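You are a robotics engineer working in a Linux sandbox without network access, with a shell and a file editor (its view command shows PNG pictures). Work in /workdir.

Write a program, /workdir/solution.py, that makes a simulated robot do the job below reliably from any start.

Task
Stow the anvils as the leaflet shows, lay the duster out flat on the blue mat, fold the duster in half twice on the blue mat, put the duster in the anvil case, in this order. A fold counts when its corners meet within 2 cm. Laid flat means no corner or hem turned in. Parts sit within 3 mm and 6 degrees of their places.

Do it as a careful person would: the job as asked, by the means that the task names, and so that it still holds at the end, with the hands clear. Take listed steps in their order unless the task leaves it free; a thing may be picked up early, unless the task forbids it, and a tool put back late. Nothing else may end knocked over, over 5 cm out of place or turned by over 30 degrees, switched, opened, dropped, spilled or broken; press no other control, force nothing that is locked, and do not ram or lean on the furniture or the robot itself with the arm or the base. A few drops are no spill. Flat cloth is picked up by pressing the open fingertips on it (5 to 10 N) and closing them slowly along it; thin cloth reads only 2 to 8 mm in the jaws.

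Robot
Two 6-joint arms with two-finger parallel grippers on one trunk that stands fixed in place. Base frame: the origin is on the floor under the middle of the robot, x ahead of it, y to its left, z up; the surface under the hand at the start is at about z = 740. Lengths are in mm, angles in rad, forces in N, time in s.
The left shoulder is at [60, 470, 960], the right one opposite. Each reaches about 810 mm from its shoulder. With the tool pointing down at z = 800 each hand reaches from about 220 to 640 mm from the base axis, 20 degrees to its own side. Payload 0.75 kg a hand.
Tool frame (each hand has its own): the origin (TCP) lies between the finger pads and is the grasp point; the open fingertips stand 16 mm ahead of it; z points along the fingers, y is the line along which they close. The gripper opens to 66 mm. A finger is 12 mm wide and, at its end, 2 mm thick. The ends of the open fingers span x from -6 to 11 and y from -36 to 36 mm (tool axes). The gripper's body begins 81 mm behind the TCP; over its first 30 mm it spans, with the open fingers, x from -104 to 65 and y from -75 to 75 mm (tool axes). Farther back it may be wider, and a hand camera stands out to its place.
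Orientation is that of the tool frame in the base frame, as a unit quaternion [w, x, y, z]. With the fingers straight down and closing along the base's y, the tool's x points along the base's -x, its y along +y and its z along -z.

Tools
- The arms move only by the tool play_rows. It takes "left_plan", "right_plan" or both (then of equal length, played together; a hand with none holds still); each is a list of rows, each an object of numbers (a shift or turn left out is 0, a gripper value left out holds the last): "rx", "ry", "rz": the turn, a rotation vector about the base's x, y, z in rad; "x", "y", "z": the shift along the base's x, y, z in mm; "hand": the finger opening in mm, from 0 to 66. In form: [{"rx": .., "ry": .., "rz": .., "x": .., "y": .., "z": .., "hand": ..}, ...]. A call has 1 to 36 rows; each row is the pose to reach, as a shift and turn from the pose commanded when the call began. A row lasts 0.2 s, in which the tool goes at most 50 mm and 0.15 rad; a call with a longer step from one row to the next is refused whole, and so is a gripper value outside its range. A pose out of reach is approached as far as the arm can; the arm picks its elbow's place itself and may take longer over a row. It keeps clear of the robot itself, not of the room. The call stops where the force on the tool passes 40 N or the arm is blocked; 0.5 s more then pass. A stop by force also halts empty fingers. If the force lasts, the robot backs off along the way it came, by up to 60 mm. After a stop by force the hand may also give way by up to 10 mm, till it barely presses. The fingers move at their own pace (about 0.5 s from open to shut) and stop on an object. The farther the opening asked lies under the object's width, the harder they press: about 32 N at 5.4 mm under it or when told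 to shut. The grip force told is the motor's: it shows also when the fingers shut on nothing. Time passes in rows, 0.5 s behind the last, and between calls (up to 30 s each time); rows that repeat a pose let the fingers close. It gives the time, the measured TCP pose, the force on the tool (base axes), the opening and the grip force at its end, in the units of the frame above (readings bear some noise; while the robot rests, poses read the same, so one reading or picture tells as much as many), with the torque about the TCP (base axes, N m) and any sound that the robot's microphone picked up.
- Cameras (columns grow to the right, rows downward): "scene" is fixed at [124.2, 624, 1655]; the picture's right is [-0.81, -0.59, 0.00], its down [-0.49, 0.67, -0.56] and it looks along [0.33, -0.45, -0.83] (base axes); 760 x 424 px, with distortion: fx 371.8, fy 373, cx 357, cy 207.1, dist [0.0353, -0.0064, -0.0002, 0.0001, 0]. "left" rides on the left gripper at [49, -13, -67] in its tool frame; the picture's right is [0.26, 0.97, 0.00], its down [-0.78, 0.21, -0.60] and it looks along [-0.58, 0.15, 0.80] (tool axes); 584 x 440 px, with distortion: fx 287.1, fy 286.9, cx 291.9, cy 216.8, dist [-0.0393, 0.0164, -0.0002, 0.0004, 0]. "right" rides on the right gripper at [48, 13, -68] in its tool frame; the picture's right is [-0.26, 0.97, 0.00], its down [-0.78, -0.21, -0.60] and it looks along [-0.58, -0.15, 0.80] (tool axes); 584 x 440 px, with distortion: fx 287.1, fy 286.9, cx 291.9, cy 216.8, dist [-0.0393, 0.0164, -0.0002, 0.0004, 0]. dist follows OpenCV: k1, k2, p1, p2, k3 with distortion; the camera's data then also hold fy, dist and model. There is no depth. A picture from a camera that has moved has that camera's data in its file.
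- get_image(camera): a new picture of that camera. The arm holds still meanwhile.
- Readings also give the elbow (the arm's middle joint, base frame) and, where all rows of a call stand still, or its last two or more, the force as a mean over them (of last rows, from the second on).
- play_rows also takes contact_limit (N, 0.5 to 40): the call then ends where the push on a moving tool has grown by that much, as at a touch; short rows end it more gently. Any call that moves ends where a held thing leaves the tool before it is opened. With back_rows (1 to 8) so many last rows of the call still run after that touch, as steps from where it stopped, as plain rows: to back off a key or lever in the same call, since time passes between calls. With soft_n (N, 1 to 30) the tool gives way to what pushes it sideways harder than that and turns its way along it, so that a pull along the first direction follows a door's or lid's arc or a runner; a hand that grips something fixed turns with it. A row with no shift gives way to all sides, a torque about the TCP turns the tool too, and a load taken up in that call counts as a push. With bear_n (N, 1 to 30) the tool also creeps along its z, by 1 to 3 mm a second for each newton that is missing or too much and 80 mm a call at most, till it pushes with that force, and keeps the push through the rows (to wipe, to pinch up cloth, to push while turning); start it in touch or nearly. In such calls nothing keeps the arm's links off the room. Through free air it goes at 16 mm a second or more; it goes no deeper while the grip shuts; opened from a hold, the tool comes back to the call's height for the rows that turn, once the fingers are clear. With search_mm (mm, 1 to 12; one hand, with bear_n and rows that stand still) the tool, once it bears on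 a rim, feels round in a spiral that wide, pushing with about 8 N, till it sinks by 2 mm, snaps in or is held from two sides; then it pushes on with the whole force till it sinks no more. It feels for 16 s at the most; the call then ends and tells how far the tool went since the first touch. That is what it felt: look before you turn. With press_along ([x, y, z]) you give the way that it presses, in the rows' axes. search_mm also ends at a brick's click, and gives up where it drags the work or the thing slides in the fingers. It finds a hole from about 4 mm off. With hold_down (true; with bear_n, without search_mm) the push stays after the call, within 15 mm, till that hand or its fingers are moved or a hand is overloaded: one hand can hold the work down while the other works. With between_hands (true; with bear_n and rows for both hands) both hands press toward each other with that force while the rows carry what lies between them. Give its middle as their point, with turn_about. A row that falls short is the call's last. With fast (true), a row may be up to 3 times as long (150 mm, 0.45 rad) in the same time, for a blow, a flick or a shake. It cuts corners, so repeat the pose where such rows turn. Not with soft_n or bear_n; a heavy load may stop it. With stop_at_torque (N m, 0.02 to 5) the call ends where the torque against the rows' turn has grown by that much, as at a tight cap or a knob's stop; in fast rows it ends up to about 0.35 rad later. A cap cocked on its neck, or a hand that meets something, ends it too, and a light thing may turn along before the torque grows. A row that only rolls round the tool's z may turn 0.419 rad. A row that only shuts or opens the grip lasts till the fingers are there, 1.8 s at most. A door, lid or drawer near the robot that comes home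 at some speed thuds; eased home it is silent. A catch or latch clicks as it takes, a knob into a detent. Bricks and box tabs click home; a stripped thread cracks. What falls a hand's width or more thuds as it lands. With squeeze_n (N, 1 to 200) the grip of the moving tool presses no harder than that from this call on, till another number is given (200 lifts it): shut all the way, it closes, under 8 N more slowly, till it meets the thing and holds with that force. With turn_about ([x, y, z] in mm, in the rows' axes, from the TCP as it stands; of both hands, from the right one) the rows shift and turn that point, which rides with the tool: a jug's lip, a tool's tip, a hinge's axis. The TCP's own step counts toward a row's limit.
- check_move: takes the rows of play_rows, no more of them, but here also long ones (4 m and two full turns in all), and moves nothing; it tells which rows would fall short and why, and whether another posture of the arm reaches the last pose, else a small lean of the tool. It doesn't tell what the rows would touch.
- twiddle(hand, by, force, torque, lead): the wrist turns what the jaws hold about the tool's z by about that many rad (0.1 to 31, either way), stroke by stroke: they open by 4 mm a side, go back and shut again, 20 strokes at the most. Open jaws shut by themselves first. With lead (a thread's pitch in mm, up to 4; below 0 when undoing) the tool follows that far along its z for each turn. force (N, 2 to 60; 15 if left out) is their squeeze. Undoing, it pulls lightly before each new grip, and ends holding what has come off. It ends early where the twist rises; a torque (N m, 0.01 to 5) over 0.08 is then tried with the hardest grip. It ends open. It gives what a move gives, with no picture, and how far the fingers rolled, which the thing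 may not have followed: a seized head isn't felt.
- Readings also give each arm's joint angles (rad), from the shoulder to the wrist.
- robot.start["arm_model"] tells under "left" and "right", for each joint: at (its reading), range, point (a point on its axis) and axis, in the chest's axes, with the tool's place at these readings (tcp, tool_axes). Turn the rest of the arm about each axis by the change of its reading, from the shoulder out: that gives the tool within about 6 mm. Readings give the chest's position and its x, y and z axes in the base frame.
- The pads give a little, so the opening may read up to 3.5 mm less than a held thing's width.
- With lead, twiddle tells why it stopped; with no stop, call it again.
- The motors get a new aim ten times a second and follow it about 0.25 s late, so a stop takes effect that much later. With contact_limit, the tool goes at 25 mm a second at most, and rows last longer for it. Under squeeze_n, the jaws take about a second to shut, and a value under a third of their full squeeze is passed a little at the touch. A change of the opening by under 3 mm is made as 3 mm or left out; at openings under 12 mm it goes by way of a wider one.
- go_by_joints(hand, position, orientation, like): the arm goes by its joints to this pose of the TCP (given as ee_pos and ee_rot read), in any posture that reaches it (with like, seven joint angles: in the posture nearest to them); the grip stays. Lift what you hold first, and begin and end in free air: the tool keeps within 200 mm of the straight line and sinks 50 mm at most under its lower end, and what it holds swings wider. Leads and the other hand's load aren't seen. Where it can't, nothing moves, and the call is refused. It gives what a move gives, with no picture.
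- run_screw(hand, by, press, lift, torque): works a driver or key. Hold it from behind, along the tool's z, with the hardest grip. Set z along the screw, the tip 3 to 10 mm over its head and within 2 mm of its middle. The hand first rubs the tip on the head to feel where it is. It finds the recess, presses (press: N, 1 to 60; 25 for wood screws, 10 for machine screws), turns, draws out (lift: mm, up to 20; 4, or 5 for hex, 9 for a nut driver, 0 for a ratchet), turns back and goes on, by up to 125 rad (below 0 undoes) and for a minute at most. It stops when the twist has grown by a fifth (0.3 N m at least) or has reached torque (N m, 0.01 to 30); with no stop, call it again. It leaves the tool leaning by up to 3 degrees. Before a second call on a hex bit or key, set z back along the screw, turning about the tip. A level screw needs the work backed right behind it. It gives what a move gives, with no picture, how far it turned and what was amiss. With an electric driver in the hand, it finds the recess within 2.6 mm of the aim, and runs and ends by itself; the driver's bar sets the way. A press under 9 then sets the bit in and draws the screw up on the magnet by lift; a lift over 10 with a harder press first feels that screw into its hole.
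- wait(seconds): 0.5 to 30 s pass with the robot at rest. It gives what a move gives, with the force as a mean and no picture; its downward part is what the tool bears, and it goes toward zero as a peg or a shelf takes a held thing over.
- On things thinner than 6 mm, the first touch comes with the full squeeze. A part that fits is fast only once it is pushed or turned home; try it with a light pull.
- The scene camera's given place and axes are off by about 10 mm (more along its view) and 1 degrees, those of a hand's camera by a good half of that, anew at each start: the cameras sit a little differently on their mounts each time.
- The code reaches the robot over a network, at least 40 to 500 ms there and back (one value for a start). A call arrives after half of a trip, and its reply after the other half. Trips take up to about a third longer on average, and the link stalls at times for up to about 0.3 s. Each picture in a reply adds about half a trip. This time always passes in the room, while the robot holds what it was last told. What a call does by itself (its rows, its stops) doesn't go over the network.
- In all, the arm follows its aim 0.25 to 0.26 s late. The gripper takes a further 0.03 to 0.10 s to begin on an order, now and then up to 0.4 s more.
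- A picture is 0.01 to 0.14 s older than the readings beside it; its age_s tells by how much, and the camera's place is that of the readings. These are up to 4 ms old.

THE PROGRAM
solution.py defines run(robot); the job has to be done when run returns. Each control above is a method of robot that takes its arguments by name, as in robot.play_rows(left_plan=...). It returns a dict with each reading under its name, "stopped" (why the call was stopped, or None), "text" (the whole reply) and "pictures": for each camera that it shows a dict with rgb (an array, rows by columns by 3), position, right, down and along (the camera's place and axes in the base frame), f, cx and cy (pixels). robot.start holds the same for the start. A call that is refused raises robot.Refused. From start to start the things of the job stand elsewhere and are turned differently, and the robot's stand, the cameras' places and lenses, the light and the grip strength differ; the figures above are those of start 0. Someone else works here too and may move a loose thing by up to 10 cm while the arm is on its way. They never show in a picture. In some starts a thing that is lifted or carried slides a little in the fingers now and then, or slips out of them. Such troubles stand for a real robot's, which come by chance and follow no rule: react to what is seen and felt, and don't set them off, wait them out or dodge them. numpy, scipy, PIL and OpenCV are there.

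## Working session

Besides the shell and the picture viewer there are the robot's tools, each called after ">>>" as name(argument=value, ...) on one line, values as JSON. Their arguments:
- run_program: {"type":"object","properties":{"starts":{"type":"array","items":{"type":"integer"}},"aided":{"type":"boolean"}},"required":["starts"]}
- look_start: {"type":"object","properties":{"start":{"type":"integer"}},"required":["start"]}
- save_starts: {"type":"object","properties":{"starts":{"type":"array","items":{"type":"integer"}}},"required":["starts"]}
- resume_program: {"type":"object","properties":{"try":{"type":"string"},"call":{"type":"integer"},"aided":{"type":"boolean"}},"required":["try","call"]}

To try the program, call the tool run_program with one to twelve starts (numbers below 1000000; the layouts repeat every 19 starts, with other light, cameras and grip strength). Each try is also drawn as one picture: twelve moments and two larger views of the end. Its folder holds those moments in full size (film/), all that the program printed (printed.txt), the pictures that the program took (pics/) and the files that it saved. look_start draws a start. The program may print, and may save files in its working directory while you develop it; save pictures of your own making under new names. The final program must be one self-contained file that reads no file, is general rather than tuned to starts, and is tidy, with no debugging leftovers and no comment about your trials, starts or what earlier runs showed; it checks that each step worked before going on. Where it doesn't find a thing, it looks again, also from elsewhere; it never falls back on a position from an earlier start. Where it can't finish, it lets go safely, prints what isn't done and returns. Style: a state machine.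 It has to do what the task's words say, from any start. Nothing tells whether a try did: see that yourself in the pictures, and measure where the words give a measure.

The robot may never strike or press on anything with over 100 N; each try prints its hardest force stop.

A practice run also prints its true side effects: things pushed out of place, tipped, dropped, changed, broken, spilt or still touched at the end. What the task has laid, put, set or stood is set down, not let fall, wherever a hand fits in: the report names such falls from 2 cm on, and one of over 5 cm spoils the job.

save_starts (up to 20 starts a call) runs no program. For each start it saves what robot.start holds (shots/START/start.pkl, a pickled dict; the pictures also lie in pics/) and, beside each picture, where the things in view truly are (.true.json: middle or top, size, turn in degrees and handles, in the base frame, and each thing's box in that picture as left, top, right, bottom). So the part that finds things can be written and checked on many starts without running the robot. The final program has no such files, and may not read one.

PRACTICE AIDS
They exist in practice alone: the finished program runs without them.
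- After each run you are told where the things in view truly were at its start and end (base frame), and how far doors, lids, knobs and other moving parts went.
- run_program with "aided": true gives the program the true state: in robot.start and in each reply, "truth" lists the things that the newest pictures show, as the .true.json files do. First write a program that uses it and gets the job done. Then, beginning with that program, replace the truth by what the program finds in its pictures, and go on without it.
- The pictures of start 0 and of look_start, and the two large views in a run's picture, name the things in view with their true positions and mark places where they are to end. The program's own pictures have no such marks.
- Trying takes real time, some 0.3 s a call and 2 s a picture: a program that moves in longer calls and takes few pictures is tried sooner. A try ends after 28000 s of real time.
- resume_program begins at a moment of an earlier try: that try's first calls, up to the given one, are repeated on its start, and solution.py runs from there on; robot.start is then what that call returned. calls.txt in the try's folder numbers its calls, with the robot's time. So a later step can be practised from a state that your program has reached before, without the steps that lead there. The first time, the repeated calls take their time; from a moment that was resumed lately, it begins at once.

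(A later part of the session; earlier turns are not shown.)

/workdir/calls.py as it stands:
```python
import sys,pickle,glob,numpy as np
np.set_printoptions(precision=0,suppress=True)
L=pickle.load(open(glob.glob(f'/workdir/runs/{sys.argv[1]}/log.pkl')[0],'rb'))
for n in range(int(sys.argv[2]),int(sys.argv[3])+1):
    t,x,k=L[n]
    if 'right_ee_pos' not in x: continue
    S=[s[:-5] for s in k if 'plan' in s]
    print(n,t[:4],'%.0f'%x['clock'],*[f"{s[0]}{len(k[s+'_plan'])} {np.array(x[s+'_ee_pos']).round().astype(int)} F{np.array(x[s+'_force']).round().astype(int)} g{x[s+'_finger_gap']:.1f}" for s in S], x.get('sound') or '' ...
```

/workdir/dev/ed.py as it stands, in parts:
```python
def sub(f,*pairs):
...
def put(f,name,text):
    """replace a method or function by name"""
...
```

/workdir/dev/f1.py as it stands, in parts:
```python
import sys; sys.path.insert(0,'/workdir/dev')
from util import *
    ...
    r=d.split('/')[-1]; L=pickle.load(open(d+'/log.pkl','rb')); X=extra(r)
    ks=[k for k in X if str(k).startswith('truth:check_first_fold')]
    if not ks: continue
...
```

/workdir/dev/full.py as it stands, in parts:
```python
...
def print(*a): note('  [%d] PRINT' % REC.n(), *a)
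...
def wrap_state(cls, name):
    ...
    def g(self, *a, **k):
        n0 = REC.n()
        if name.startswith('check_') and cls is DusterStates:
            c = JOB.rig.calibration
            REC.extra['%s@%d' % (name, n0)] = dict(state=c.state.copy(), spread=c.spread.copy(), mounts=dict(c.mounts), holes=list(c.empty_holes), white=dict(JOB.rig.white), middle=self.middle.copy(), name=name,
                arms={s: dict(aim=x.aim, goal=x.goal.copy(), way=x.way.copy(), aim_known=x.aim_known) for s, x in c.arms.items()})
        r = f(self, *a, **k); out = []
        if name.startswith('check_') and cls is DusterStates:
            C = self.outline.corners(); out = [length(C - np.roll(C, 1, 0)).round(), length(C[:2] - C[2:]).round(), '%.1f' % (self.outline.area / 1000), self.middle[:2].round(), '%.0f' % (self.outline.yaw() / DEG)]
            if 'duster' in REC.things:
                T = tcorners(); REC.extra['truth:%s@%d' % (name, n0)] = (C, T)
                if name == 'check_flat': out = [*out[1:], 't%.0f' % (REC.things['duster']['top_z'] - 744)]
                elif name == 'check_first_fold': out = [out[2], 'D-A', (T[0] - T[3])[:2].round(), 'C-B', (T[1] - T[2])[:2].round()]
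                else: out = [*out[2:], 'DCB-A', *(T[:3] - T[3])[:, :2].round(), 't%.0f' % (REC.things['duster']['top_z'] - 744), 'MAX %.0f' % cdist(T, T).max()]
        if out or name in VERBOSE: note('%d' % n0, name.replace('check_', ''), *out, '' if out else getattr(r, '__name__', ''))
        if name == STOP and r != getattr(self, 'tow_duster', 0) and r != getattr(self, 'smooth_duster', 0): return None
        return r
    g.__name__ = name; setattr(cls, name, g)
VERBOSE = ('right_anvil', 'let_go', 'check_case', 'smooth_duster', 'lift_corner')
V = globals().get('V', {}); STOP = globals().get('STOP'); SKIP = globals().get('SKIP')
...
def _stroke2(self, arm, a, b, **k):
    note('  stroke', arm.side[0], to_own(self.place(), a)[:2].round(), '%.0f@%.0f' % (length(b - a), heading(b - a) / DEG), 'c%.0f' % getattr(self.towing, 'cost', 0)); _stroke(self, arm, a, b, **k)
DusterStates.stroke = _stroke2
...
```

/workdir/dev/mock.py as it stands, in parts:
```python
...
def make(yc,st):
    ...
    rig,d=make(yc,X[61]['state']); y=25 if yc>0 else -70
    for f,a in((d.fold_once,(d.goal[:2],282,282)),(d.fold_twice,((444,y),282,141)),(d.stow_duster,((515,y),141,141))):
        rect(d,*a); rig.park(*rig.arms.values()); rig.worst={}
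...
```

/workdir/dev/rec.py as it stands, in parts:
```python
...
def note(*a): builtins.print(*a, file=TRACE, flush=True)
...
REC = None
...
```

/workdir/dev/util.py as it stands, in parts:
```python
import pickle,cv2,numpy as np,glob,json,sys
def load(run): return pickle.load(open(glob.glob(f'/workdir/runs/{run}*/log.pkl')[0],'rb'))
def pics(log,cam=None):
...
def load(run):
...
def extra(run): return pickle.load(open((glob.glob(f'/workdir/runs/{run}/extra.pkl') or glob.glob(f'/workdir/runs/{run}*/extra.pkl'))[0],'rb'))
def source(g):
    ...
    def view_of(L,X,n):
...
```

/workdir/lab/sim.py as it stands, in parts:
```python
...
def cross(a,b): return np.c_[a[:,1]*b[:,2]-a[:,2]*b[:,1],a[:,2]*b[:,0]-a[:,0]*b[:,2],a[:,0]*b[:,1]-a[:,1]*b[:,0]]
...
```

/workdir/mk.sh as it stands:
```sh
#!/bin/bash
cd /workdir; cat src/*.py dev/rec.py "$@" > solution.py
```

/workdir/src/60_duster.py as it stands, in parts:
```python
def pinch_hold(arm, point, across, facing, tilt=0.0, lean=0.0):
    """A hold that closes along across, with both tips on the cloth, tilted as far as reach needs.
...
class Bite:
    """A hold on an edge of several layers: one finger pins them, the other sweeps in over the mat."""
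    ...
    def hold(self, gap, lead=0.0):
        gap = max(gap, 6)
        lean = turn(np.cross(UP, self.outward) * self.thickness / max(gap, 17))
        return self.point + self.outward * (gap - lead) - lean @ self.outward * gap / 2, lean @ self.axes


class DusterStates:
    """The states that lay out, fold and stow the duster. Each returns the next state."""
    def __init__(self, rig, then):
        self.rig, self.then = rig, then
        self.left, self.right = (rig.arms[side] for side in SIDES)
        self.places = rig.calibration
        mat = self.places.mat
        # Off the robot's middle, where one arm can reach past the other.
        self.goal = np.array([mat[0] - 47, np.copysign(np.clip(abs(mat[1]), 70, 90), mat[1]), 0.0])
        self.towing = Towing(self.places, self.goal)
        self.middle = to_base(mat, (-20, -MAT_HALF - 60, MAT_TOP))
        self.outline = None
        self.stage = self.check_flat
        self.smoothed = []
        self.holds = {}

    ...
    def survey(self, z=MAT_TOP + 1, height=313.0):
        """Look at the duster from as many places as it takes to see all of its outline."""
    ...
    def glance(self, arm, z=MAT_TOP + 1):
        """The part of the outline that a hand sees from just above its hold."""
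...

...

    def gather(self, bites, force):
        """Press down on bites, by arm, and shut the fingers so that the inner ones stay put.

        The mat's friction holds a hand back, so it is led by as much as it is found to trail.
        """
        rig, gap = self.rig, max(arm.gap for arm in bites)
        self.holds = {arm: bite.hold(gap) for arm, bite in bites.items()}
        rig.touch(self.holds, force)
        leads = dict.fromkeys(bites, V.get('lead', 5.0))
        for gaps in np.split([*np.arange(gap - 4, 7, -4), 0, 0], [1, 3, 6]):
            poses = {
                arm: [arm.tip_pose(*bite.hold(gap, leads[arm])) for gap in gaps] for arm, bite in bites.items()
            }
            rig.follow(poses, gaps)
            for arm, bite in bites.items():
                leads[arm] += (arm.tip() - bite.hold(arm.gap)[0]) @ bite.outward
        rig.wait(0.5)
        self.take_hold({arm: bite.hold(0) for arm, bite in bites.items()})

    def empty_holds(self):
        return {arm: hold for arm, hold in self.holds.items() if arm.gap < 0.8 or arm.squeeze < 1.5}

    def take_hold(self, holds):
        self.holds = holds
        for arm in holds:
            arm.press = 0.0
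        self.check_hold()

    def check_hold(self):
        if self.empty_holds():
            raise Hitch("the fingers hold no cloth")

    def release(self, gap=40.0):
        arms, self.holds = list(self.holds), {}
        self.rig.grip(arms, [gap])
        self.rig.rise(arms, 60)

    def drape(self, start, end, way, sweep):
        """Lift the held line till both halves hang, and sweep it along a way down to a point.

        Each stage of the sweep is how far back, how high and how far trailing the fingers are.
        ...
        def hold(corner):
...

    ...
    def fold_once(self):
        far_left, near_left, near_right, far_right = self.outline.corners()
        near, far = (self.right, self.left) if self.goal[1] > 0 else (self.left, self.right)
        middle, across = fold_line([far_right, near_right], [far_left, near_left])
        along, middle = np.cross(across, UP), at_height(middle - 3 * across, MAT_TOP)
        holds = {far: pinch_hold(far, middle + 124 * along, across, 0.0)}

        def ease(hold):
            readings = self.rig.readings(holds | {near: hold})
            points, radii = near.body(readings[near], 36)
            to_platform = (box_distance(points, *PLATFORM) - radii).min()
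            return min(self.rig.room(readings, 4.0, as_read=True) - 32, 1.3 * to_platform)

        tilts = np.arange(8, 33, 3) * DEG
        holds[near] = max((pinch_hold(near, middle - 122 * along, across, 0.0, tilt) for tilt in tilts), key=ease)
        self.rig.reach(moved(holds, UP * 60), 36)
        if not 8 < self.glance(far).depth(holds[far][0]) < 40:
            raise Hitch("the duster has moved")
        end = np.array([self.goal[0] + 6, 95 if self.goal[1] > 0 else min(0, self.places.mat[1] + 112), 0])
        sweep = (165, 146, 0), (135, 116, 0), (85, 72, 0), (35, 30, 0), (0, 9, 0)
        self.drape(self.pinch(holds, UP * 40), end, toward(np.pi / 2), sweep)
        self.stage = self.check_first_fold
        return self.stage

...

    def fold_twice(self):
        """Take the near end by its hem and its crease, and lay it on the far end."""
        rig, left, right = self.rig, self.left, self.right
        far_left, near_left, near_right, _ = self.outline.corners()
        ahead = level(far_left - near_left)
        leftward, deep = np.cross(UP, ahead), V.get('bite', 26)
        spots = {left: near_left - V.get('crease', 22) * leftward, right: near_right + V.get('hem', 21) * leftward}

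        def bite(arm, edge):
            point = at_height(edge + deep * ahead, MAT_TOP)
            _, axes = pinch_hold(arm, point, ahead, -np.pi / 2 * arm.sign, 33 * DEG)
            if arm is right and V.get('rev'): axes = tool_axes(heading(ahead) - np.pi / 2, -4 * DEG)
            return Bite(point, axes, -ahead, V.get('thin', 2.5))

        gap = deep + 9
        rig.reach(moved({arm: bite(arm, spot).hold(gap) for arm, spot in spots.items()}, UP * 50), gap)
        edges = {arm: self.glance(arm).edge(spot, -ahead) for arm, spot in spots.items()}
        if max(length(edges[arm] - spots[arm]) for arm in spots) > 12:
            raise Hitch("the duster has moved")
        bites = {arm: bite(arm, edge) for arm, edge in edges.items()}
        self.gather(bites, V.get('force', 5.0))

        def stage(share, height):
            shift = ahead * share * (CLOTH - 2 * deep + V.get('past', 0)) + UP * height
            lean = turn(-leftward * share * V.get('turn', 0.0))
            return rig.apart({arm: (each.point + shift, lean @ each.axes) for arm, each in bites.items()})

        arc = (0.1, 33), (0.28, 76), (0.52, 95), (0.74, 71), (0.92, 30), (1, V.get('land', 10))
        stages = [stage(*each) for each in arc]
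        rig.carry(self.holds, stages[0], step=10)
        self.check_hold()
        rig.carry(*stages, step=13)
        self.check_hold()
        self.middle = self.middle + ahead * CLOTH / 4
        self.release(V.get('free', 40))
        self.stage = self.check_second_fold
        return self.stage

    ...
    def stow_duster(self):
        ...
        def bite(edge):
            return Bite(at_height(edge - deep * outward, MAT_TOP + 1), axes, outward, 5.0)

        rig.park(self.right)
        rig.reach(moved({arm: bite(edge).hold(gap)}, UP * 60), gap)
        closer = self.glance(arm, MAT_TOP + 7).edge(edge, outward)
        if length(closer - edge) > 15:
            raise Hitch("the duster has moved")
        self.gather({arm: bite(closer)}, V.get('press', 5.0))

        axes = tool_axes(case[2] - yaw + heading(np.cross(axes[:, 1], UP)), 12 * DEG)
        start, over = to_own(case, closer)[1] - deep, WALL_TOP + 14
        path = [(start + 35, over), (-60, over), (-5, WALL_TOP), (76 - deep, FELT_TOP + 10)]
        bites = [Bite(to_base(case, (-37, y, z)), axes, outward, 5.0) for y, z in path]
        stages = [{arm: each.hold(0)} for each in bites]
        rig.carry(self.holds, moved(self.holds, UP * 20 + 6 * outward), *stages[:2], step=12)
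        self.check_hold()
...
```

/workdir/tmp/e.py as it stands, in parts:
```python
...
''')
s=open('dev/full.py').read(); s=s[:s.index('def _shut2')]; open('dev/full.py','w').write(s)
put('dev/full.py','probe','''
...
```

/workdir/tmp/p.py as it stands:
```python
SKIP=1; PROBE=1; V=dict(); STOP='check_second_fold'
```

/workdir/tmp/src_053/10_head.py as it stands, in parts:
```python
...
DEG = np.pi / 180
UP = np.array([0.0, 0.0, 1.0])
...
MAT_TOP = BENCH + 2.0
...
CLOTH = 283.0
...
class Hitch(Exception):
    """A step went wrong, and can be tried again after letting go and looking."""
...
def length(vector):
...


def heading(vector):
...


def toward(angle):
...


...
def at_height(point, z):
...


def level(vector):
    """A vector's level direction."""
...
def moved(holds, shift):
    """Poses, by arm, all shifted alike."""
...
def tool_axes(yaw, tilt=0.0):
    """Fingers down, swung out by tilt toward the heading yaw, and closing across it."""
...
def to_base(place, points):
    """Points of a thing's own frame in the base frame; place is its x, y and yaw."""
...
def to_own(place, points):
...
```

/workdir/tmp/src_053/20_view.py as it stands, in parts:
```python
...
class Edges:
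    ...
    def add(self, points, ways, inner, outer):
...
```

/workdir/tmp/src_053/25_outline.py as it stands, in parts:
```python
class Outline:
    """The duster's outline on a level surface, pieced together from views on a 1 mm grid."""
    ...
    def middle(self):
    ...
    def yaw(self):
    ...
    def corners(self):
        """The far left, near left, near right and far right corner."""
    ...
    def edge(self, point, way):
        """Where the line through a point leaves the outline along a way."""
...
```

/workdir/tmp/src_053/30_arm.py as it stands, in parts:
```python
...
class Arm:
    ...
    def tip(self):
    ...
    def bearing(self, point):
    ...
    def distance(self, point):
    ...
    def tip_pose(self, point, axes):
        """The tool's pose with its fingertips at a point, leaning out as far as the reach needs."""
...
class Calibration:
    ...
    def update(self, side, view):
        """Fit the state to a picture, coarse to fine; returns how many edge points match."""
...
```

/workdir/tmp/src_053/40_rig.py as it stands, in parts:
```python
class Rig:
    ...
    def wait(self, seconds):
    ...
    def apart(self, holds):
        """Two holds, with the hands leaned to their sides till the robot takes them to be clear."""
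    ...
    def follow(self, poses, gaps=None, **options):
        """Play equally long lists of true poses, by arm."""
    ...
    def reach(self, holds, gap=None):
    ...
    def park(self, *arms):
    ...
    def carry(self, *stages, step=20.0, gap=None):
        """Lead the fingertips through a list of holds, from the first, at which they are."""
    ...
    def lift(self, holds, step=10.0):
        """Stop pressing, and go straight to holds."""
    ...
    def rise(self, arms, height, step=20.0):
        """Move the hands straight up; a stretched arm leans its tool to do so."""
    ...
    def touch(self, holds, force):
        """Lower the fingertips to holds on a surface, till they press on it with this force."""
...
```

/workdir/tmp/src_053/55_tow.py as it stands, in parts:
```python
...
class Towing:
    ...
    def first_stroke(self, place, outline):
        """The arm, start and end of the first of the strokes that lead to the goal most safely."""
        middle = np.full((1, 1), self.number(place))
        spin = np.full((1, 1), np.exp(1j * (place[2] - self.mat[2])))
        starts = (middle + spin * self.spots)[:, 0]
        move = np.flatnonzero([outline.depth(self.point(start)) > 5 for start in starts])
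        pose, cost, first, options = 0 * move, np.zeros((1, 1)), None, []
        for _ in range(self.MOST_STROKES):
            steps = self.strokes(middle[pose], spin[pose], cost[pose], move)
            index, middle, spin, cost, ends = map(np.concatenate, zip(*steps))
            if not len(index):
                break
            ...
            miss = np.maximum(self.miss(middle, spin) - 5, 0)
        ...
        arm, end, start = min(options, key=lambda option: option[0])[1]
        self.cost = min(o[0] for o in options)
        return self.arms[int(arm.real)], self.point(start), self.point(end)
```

```bash
cd /workdir && python calls.py 053_start9 119 129; python calls.py 053_start13 63 71;  python calls.py 054_start26 108 115; python calls.py 053_start7 66 73; python top.py 400 0.55 6 053_start9:first 053_start13:first 054_start26:first 054_start7:first 053_start7:first 053_start16:first
```

```text
119 play 239 r8 [557 -63 762] F[-14 -14   5] g36.1 l8 [309 -59 763] F[-4 15  6] g35.9 
120 play 240 r1 [558 -61 763] F[-11 -12   5] g36.1 l1 [309 -60 763] F[-4 14 10] g35.6 
121 play 241 r1 [558 -61 763] F[1 2 6] g36.1 
122 play 242 r1 [558 -61 762] F[-2 -2  8] g36.1 
123 play 248 r2 [560 -63 762] F[ 4  4 10] g4.8 l2 [310 -61 763] F[-4 10  8] g2.2 
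124 play 250 r7 [558 -60 804] F[11 12 -5] g2.0 l7 [311 -64 806] F[  5 -13  -6] g2.2 
125 play 253 r13 [ 564 -164  906] F[14 10 -1] g2.0 l13 [ 314 -156  902] F[-3  9  2] g2.2 
126 wait 254 
127 play 259 r20 [563  -2 770] F[15 16 -6] g2.0 l20 [316   0 772] F[  4 -13  -5] g2.2 
128 play 260 r1 [563  -3 770] F[ 4  5 -6] g39.8 l1 [316   1 771] F[  4 -13  -6] g40.3 
129 play 262 r6 [562  -1 834] F[ 1  3 -6] g39.8 l6 [316   1 834] F[ 0 -1 -6] g40.3 
63 play 152 r8 [554 -90 762] F[-16 -11   9] g35.5 l8 [306 -84 760] F[-2  7  3] g35.7 
64 play 153 l1 [306 -84 759] F[-4 14  8] g35.9 
65 play 154 r2 [554 -88 762] F[9 8 8] g2.1 l2 [306 -84 759] F[-2  7  7] g2.1 
66 play 156 r6 [555 -88 800] F[ 3  2 -6] g2.1 l6 [306 -84 800] F[  2 -10  -6] g2.1 
67 play 159 r11 [ 567 -166  905] F[16 11  0] g2.1 l11 [ 321 -151  895] F[0 1 2] g2.1 
68 wait 161 
69 play 166 r20 [564  -6 773] F[15 16 -4] g2.1 l20 [321  10 768] F[  5 -13  -6] g2.1 
70 play 168 r1 [563  -4 773] F[10 11 -4] g40.1 l1 [321  10 768] F[ 1 -2 -1] g40.1 
71 play 170 r6 [563  -4 834] F[ 1  1 -6] g40.1 l6 [321   8 829] F[-1 -1 -6] g40.1 
108 play 237 r19 [ 318 -106  798] F[1 0 3] g42.9 
110 play 239 r6 [ 321 -109  760] F[-4 -6  6] g42.9 
111 play 240 r1 [ 321 -108  760] F[-3 -5  8] g42.9 
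112 play 241 r1 [ 325 -106  760] F[ -8 -10   8] g39.4 
113 play 242 r2 [ 330 -106  760] F[3 2 0] g30.4 
114 play 244 r3 [ 331 -106  760] F[4 5 2] g19.4 
115 play 246 r4 [336 -99 760] F[-4 -4  6] g3.1 
66 play 144 r1 [554 -70 759] F[3 4 9] g36.2 
67 play 150 r2 [556 -69 759] F[-6 -5  7] g2.3 l2 [306 -65 763] F[-2  7 10] g2.3 
68 play 152 r7 [552 -70 799] F[ 3  1 -6] g2.3 l7 [307 -67 804] F[ 2 -6 -6] g2.3 
69 play 155 r12 [ 562 -165  900] F[15 10 -2] g2.2 l12 [ 314 -158  903] F[-2  7  1] g2.3 
70 wait 157 
71 play 162 r20 [562  -9 764] F[ 9  9 -3] g2.2 l20 [316   0 771] F[  4 -14  -4] g2.3 
72 play 163 r1 [561  -8 764] F[-2 -1  0] g40.1 l1 [317   0 771] F[  4 -12  -5] g40.3 
73 play 165 r6 [561  -6 828] F[ 2  4 -6] g40.1 l6 [317   1 832] F[ 0  0 -7] g40.3 
```

View /workdir/tmp/a.png

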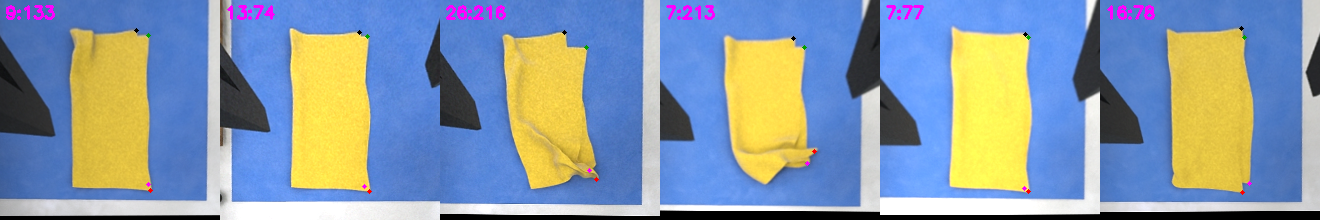

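```bash
cd /workdir && cat > dev/outl.py <<'E'
# cache of outlines: python dev/outl.py stage RUN...
import sys; sys.path.insert(0,'/workdir/dev')
from util import *
source(globals())
def outlines(stage,runs,z,first=True):
  for run in runs:
   for d in sorted(glob.glob(f'/workdir/runs/{run}*')):
    r=d.split('/')[-1]; f=f'/workdir/tmp/o_{r}_{stage}.pkl'
    if not os.path.exists(f):
        L=load(r); X=extra(r); out=[]
        for k in [k for k in X if str(k).startswith('truth:check_'+stage)]:
            n=int(k.split('@')[1])+1; o=None; ns=[]
            while n<len(L):
                kw=L[n][2]
                if any(p[-1].get('hand',66)<66 for s,p in kw.items() if 'plan' in s): break
                if n in X:
                    v=view_of(L,X,n); o=(o or Outline(v.mat,z)).add(v); ns.append(n)
                    if o.area>4000 and not o.hidden.any(): break
                n+=1
            out.append((ns,dict(points=o.points,hidden=o.hidden,ranges=o.ranges,area=o.area),X[k][1]))
        pickle.dump(out,open(f,'wb'))
    for ns,dd,T in pickle.load(open(f,'rb'))[:1 if first else None]:
        o=Outline.__new__(Outline); o.__dict__.update(dd); yield r,ns,o,T
I=lambda v:' '.join('%.0f'%x for x in np.ravel(v)).replace('-0','0')
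E
cat > tmp/w1.py <<'E'
import sys; sys.path.insert(0,'/workdir/dev')
from outl import *
rows=[]
for r,ns,o,T in outlines('first',['052','053','054'],744):
    fl,nl,nr,fr=o.corners(); a=level(fl-nl); l=np.cross(UP,a); u,v=(o.points-nl)@a,(o.points-nl)@l
    hem=v<-100; ex=np.ptp(u[hem]); cr=np.ptp(u[(v>-45)&(v<-30)])
    w=[np.ptp(v[(u>x)&(u<x+25)]) for x in (5,130,252)]
    D=np.argmax(-u-0.2*v-1000*~hem); B=np.argmax(u-0.2*v-1000*~hem)
    rows.append(((T[0]-T[3])[0],f"{r[1:3]}_{r[9:]} | {I((T[0]-T[3])[:2])}, {I((T[1]-T[2])[:2])} | len {ex:.0f} {cr:.0f} w {I(w)} wD {v[(u>5)&(u<30)].max()-v[D]:.0f} wB {v[(u>252)&(u<277)].max()-v[B]:.0f}"))
for r in sorted(rows): print(r[1])
E
python tmp/w1.py
```

```text
54_32 | -26 12, -24 -12 | len 301 285 w 134 143 127 wD 120 wB 114
54_16 | -21 13, -20 -5 | len 297 286 w 130 140 140 wD 109 wB 136
54_3 | -20 18, -19 2 | len 298 284 w 140 148 137 wD 116 wB 134
54_26 | -16 -2, -14 -30 | len 294 278 w 139 138 142 wD 138 wB 109
53_16 | -16 12, -16 -5 | len 295 281 w 142 147 138 wD 125 wB 131
52_8 | -15 -2, -9 -5 | len 287 277 w 139 140 138 wD 130 wB 128
53_10 | -14 5, -13 -3 | len 291 281 w 135 142 139 wD 123 wB 134
54_35 | -14 22, -15 -1 | len 293 279 w 151 151 140 wD 127 wB 135
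54_22 | -13 4, -12 -6 | len 292 281 w 126 139 137 wD 114 wB 127
54_41 | -12 15, -12 0 | len 292 278 w 135 143 139 wD 114 wB 135
53_9 | -11 -5, -9 -22 | len 289 283 w 141 140 136 wD 140 wB 112
54_29 | -11 4, -10 -3 | len 290 281 w 138 142 139 wD 129 wB 134
54_7 | -8 -9, -7 -13 | len 287 279 w 142 138 138 wD 140 wB 125
53_13 | -8 -9, -7 -15 | len 287 279 w 142 139 140 wD 141 wB 123
52_15 | -8 -9, -6 -18 | len 286 282 w 141 140 141 wD 141 wB 122
53_7 | -6 -8, -5 -5 | len 284 281 w 141 140 135 wD 142 wB 129
52_1 | -5 -11, -2 -1 | len 281 278 w 142 140 140 wD 141 wB 137
53_4 | -5 -8, -4 -3 | len 283 280 w 141 140 137 wD 141 wB 130
54_13 | -5 -9, -4 -6 | len 283 278 w 141 140 138 wD 140 wB 135
52_39 | -5 -9, -3 -6 | len 283 280 w 142 139 136 wD 144 wB 125
53_3 | -4 -9, -2 -3 | len 283 278 w 141 140 139 wD 140 wB 135
53_0 | -4 -10, -1 0 | len 281 277 w 141 140 139 wD 141 wB 137
53_12 | -4 -8, -3 -4 | len 283 281 w 142 140 138 wD 141 wB 135
52_18 | -3 -9, -1 0 | len 281 279 w 141 140 139 wD 142 wB 135
53_6 | -3 -8, -2 -4 | len 282 281 w 141 140 139 wD 142 wB 135
52_4 | -3 -12, -2 -2 | len 281 278 w 142 139 138 wD 142 wB 136
54_2 | -3 -8, -2 -7 | len 284 278 w 142 140 138 wD 140 wB 131
53_2 | -3 -7, -3 -4 | len 283 279 w 141 141 138 wD 141 wB 133
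53_11 | -3 -12, -2 -3 | len 281 278 w 142 139 138 wD 142 wB 136
52_7 | -2 -10, -1 -7 | len 282 278 w 142 140 140 wD 141 wB 134
54_10 | 0 16, 0 25 | len 280 274 w 137 146 148 wD 126 wB 140
```

```bash
cd /workdir && python - <<'E'
import sys; sys.path.insert(0,'dev')
from ed import *
put('60','gather','''
    def gather(self, bites, force):
        """Press down on bites, by arm, and shut the fingers so that the inner ones stay put.

        The mat's friction holds a hand back, so it is led by as much as it is found to trail.
        """
        rig, gap = self.rig, max(arm.gap for arm in bites)
        self.holds = {arm: bite.hold(gap) for arm, bite in bites.items()}
        rig.touch(self.holds, force)
        leads, presses = dict.fromkeys(bites, 5.0), {arm: arm.press for arm in bites}
        for rows in (1, *[2] * 9):
            gaps = [each * (each > 9) for each in gap - 4 * np.arange(1, rows + 1)]
            try:
                self.work_fingers(bites, gaps, leads)
                gap = gaps[-1]
            except Slip:
                gap = max(arm.gap for arm in bites)
            if not gap:
                break
            for arm, bite in bites.items():
                leads[arm] += (arm.tip() - bite.hold(arm.gap, V.get('bias', 1.0))[0]) @ bite.outward
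                arm.press = presses[arm]
        rig.wait(0.5)
        self.take_hold({arm: bite.hold(0) for arm, bite in bites.items()})

    def work_fingers(self, bites, gaps, leads):
        poses = {arm: [arm.tip_pose(*bites[arm].hold(gap, leads[arm])) for gap in gaps] for arm in bites}
        self.rig.follow(poses, gaps)

    def unroll(self, holds, way, gap):
        """Open the fingers only toward a way, so that the gathered cloth springs out that way."""
        bites = {arm: Bite(*hold, way, 0.0) for arm, hold in holds.items()}
        self.holds = {}
        self.work_fingers(bites, np.linspace(16, gap, 4), Counter())
        self.rig.rise(bites, 70)

    def slide(self, start, shift):
        """Draw the top layer alone by a shift, under the lightly pressed fingertips."""
        arm = min((self.left, self.right), key=lambda arm: arm.distance(start))
        holds = {arm: (at_height(start, MAT_TOP + 1), tool_axes(arm.bearing(start) - 0.3 * arm.sign))}
        self.rig.park(self.left if arm is self.right else self.right)
        self.rig.reach(moved(holds, UP * 40), 0)
        self.rig.touch(holds, 3.0)
        end, there = arm.tip() + shift, moved(holds, shift)
        self.rig.carry(holds, there, step=6)
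        self.rig.carry(there, moved(there, at_height(end - arm.tip(), 0)))
        self.rig.rise(holds, 40)
''')
put('60','check_first_fold','''
    def crease(self):
        """The x, y and yaw of the middle of the first crease."""
        ahead = toward(self.outline.yaw())
        near, far = (self.outline.edge(self.middle + by * ahead, np.cross(UP, ahead)) for by in (-80, 80))
        return np.r_[(near + far)[:2] / 2, heading(far - near)]

    def plan_squaring(self):
        """Where and how far to slide the top layer, if it lies askew on the bottom one."""
        crease = self.crease()
        points = to_own(crease, self.outline.points)
        hem = points[points[:, 1] < -100]
        corner = hem[(hem @ [1, -0.2, 0]).argmax()]
        askew, too_wide = np.ptp(hem[:, 0]) - CLOTH + 2, corner[1] + CLOTH / 2 - 6
        if too_wide > 8:
            return to_base(crease, (corner[0] - 30, -40, 0)), too_wide * toward(crease[2] + np.pi / 2)
        if askew > 4:
            return to_base(crease, corner + (-22 - askew, 25, 0)), askew * toward(crease[2])
        return None

    def check_first_fold(self):
        self.survey(MAT_TOP + 2)
        return self.square_fold if self.squarings < 3 and self.plan_squaring() else self.fold_twice

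    def square_fold(self):
        self.squarings += 1
        self.slide(*self.plan_squaring())
        return self.check_first_fold
''')
put('60','fold_twice','''
    def fold_twice(self):
        """Take both layers of the near end, beside its crease and its hem, and lay it on the far end."""
        rig, crease, deep = self.rig, self.crease(), V.get('bite', 35)
        ahead, gap = toward(crease[2]), deep + 8
        lanes = {self.left: to_base(crease, (0, -21, 0)), self.right: to_base(crease, (0, -118, 0))}
        spots = {arm: self.outline.edge(lane, -ahead) for arm, lane in lanes.items()}

        def bite(arm, edge):
            point = at_height(edge + deep * ahead, MAT_TOP)
            _, axes = pinch_hold(arm, point, ahead, -np.pi / 2 * arm.sign, 33 * DEG)
            return Bite(point, axes, -ahead, V.get('thin', 1.4))

        rig.reach(moved({arm: bite(arm, spot).hold(gap) for arm, spot in spots.items()}, UP * 45), gap)
        edges = {arm: self.glance(arm).edge(spot, -ahead) for arm, spot in spots.items()}
        if max(length(edges[arm] - spots[arm]) for arm in spots) > 12:
            raise Hitch("the duster has moved")
        bites = {arm: bite(arm, edge) for arm, edge in edges.items()}
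        self.gather(bites, V.get('force', 3.5))

        def stage(share, height):
            shift = ahead * share * (CLOTH - 2 * deep + V.get('past', 2)) + UP * height
            return rig.apart({arm: (each.point + shift, each.axes) for arm, each in bites.items()})

        arc = (0.1, 33), (0.28, 72), (0.52, 88), (0.74, 68), (0.92, 30), (1, V.get('land', 10))
        stages = [stage(*each) for each in arc]
        rig.lift(stages[0])
        self.check_hold()
        rig.carry(*stages, step=13)
        self.check_hold()
        self.middle = self.middle + ahead * CLOTH / 4
        self.stage = self.check_second_fold
        self.unroll(stages[-1], ahead, V.get('free', 40))
        return self.stage
''')
sub('60','gap = max(gap, 6)','gap = max(gap, 3)','middle - 3 * across','middle','self.smoothed = []','self.smoothed, self.squarings = [], 0',
'middle - 122 * along, across','middle - 122 * along + across, across',
'''        self.rig.reach(moved(holds, UP * 60), 36)
        if not 8''','''        self.rig.reach(moved(holds, UP * 60), V.get('w', 30))
        if not 8''',
"V.get('press', 5.0)","V.get('press', 3.5)")
sub('dev/full.py',"'smooth_duster', 'lift_corner')","'smooth_duster', 'lift_corner', 'square_fold')")
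sub('55','''        self.cost = min(o[0] for o in options)
''','')
E
cat >> dev/full.py <<'E'
_slide = DusterStates.slide
def _slide2(self, a, b): note('  slide', b[:2].round()); _slide(self, a, b)
DusterStates.slide = _slide2
E
sed -i "s/'lift_corner', 'square_fold')/'lift_corner')/" dev/full.py
cat > tmp/m4.py <<'E'
import sys; sys.path.insert(0,'/workdir/dev')
import mock; from mock import *
from outl import outlines,I
for r,ns,o,T in outlines('first',['053','054'],744):
    rig,d=make(-25,X[61]['state']); d.outline=o; d.middle=o.middle(); p=d.plan_squaring()
    if p: d.square_fold(); print(r,I(p[0][:2]-T[1][:2]),I(p[1][:2]),round(rig.worst['elbow']),round(rig.worst['wrist']))
    d.fold_twice()
E
python dev/mock.py; python tmp/m4.py
```

```text
-125 fold_once {'jump': -8, 'plat': 4, 'case': 77, 'elbow': 36, 'wrist': 44, 'leaf': 113, 'room': 47}
-125 fold_twice {'jump': -6, 'plat': 51, 'case': 5, 'elbow': 38, 'wrist': 18, 'leaf': 96, 'room': 29}
-125 stow_duster {'jump': -8, 'plat': 119, 'case': 12, 'elbow': 50, 'wrist': 23, 'leaf': 161, 'room': 251}
-25 fold_once {'jump': -9, 'plat': 14, 'case': 162, 'elbow': 37, 'wrist': 39, 'leaf': 130, 'room': 30}
-25 fold_twice {'jump': -6, 'plat': 51, 'case': 93, 'elbow': 38, 'wrist': 18, 'leaf': 96, 'room': 29}
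-25 stow_duster {'jump': -8, 'plat': 119, 'case': 12, 'elbow': 50, 'wrist': 23, 'leaf': 161, 'room': 251}
25 fold_once {'jump': -9, 'plat': 18, 'case': 102, 'elbow': 37, 'wrist': 36, 'leaf': 127, 'room': 35}
25 fold_twice {'jump': -5, 'plat': 51, 'case': 64, 'elbow': 42, 'wrist': 17, 'leaf': 98, 'room': 29}
25 stow_duster {'jump': -7, 'plat': 122, 'case': 12, 'elbow': 52, 'wrist': 27, 'leaf': 134, 'room': 315}
75 fold_once {'jump': -9, 'plat': 18, 'case': 148, 'elbow': 37, 'wrist': 36, 'leaf': 121, 'room': 39}
75 fold_twice {'jump': -5, 'plat': 51, 'case': 110, 'elbow': 42, 'wrist': 17, 'leaf': 98, 'room': 29}
75 stow_duster {'jump': -6, 'plat': 122, 'case': 12, 'elbow': 52, 'wrist': 28, 'leaf': 134, 'room': 315}
053_start10 -22 30 10 0 36 64
053_start13 -25 101 0 11 36 44
053_start16 -21 34 14 0 36 59
053_start9 -24 102 0 17 36 41
054_start16 -22 30 17 1 36 62
054_start22 -20 38 11 0 36 40
054_start26 -17 98 0 31 36 32
054_start29 -21 31 9 0 36 64
054_start3 -20 27 18 -1 36 42
054_start32 -7 95 0 15 36 41
054_start35 -13 92 0 9 36 44
054_start41 -21 30 11 0 36 41
054_start7 -26 102 0 8 36 45
```

```bash
cd /workdir && python - <<'E'
import sys; sys.path.insert(0,'dev')
from ed import *
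sub('dev/full.py',"        if name == STOP and","        if name == 'check_flat' and r != self.fold_once and REC.log[-2][1].get('clock', 0) > globals().get('LATE', 9999): return None\n        if name == STOP and", ", 'c%.0f' % getattr(self.towing, 'cost', 0)","")
E
echo "SKIP=1; PROBE=1; LATE=185; V=dict(); VR=[dict(w=30),dict(w=27)]" > tmp/p.py; ./mk.sh tmp/p.py dev/full.py; cp -r src tmp/src_055
```

```text
(no output)
```

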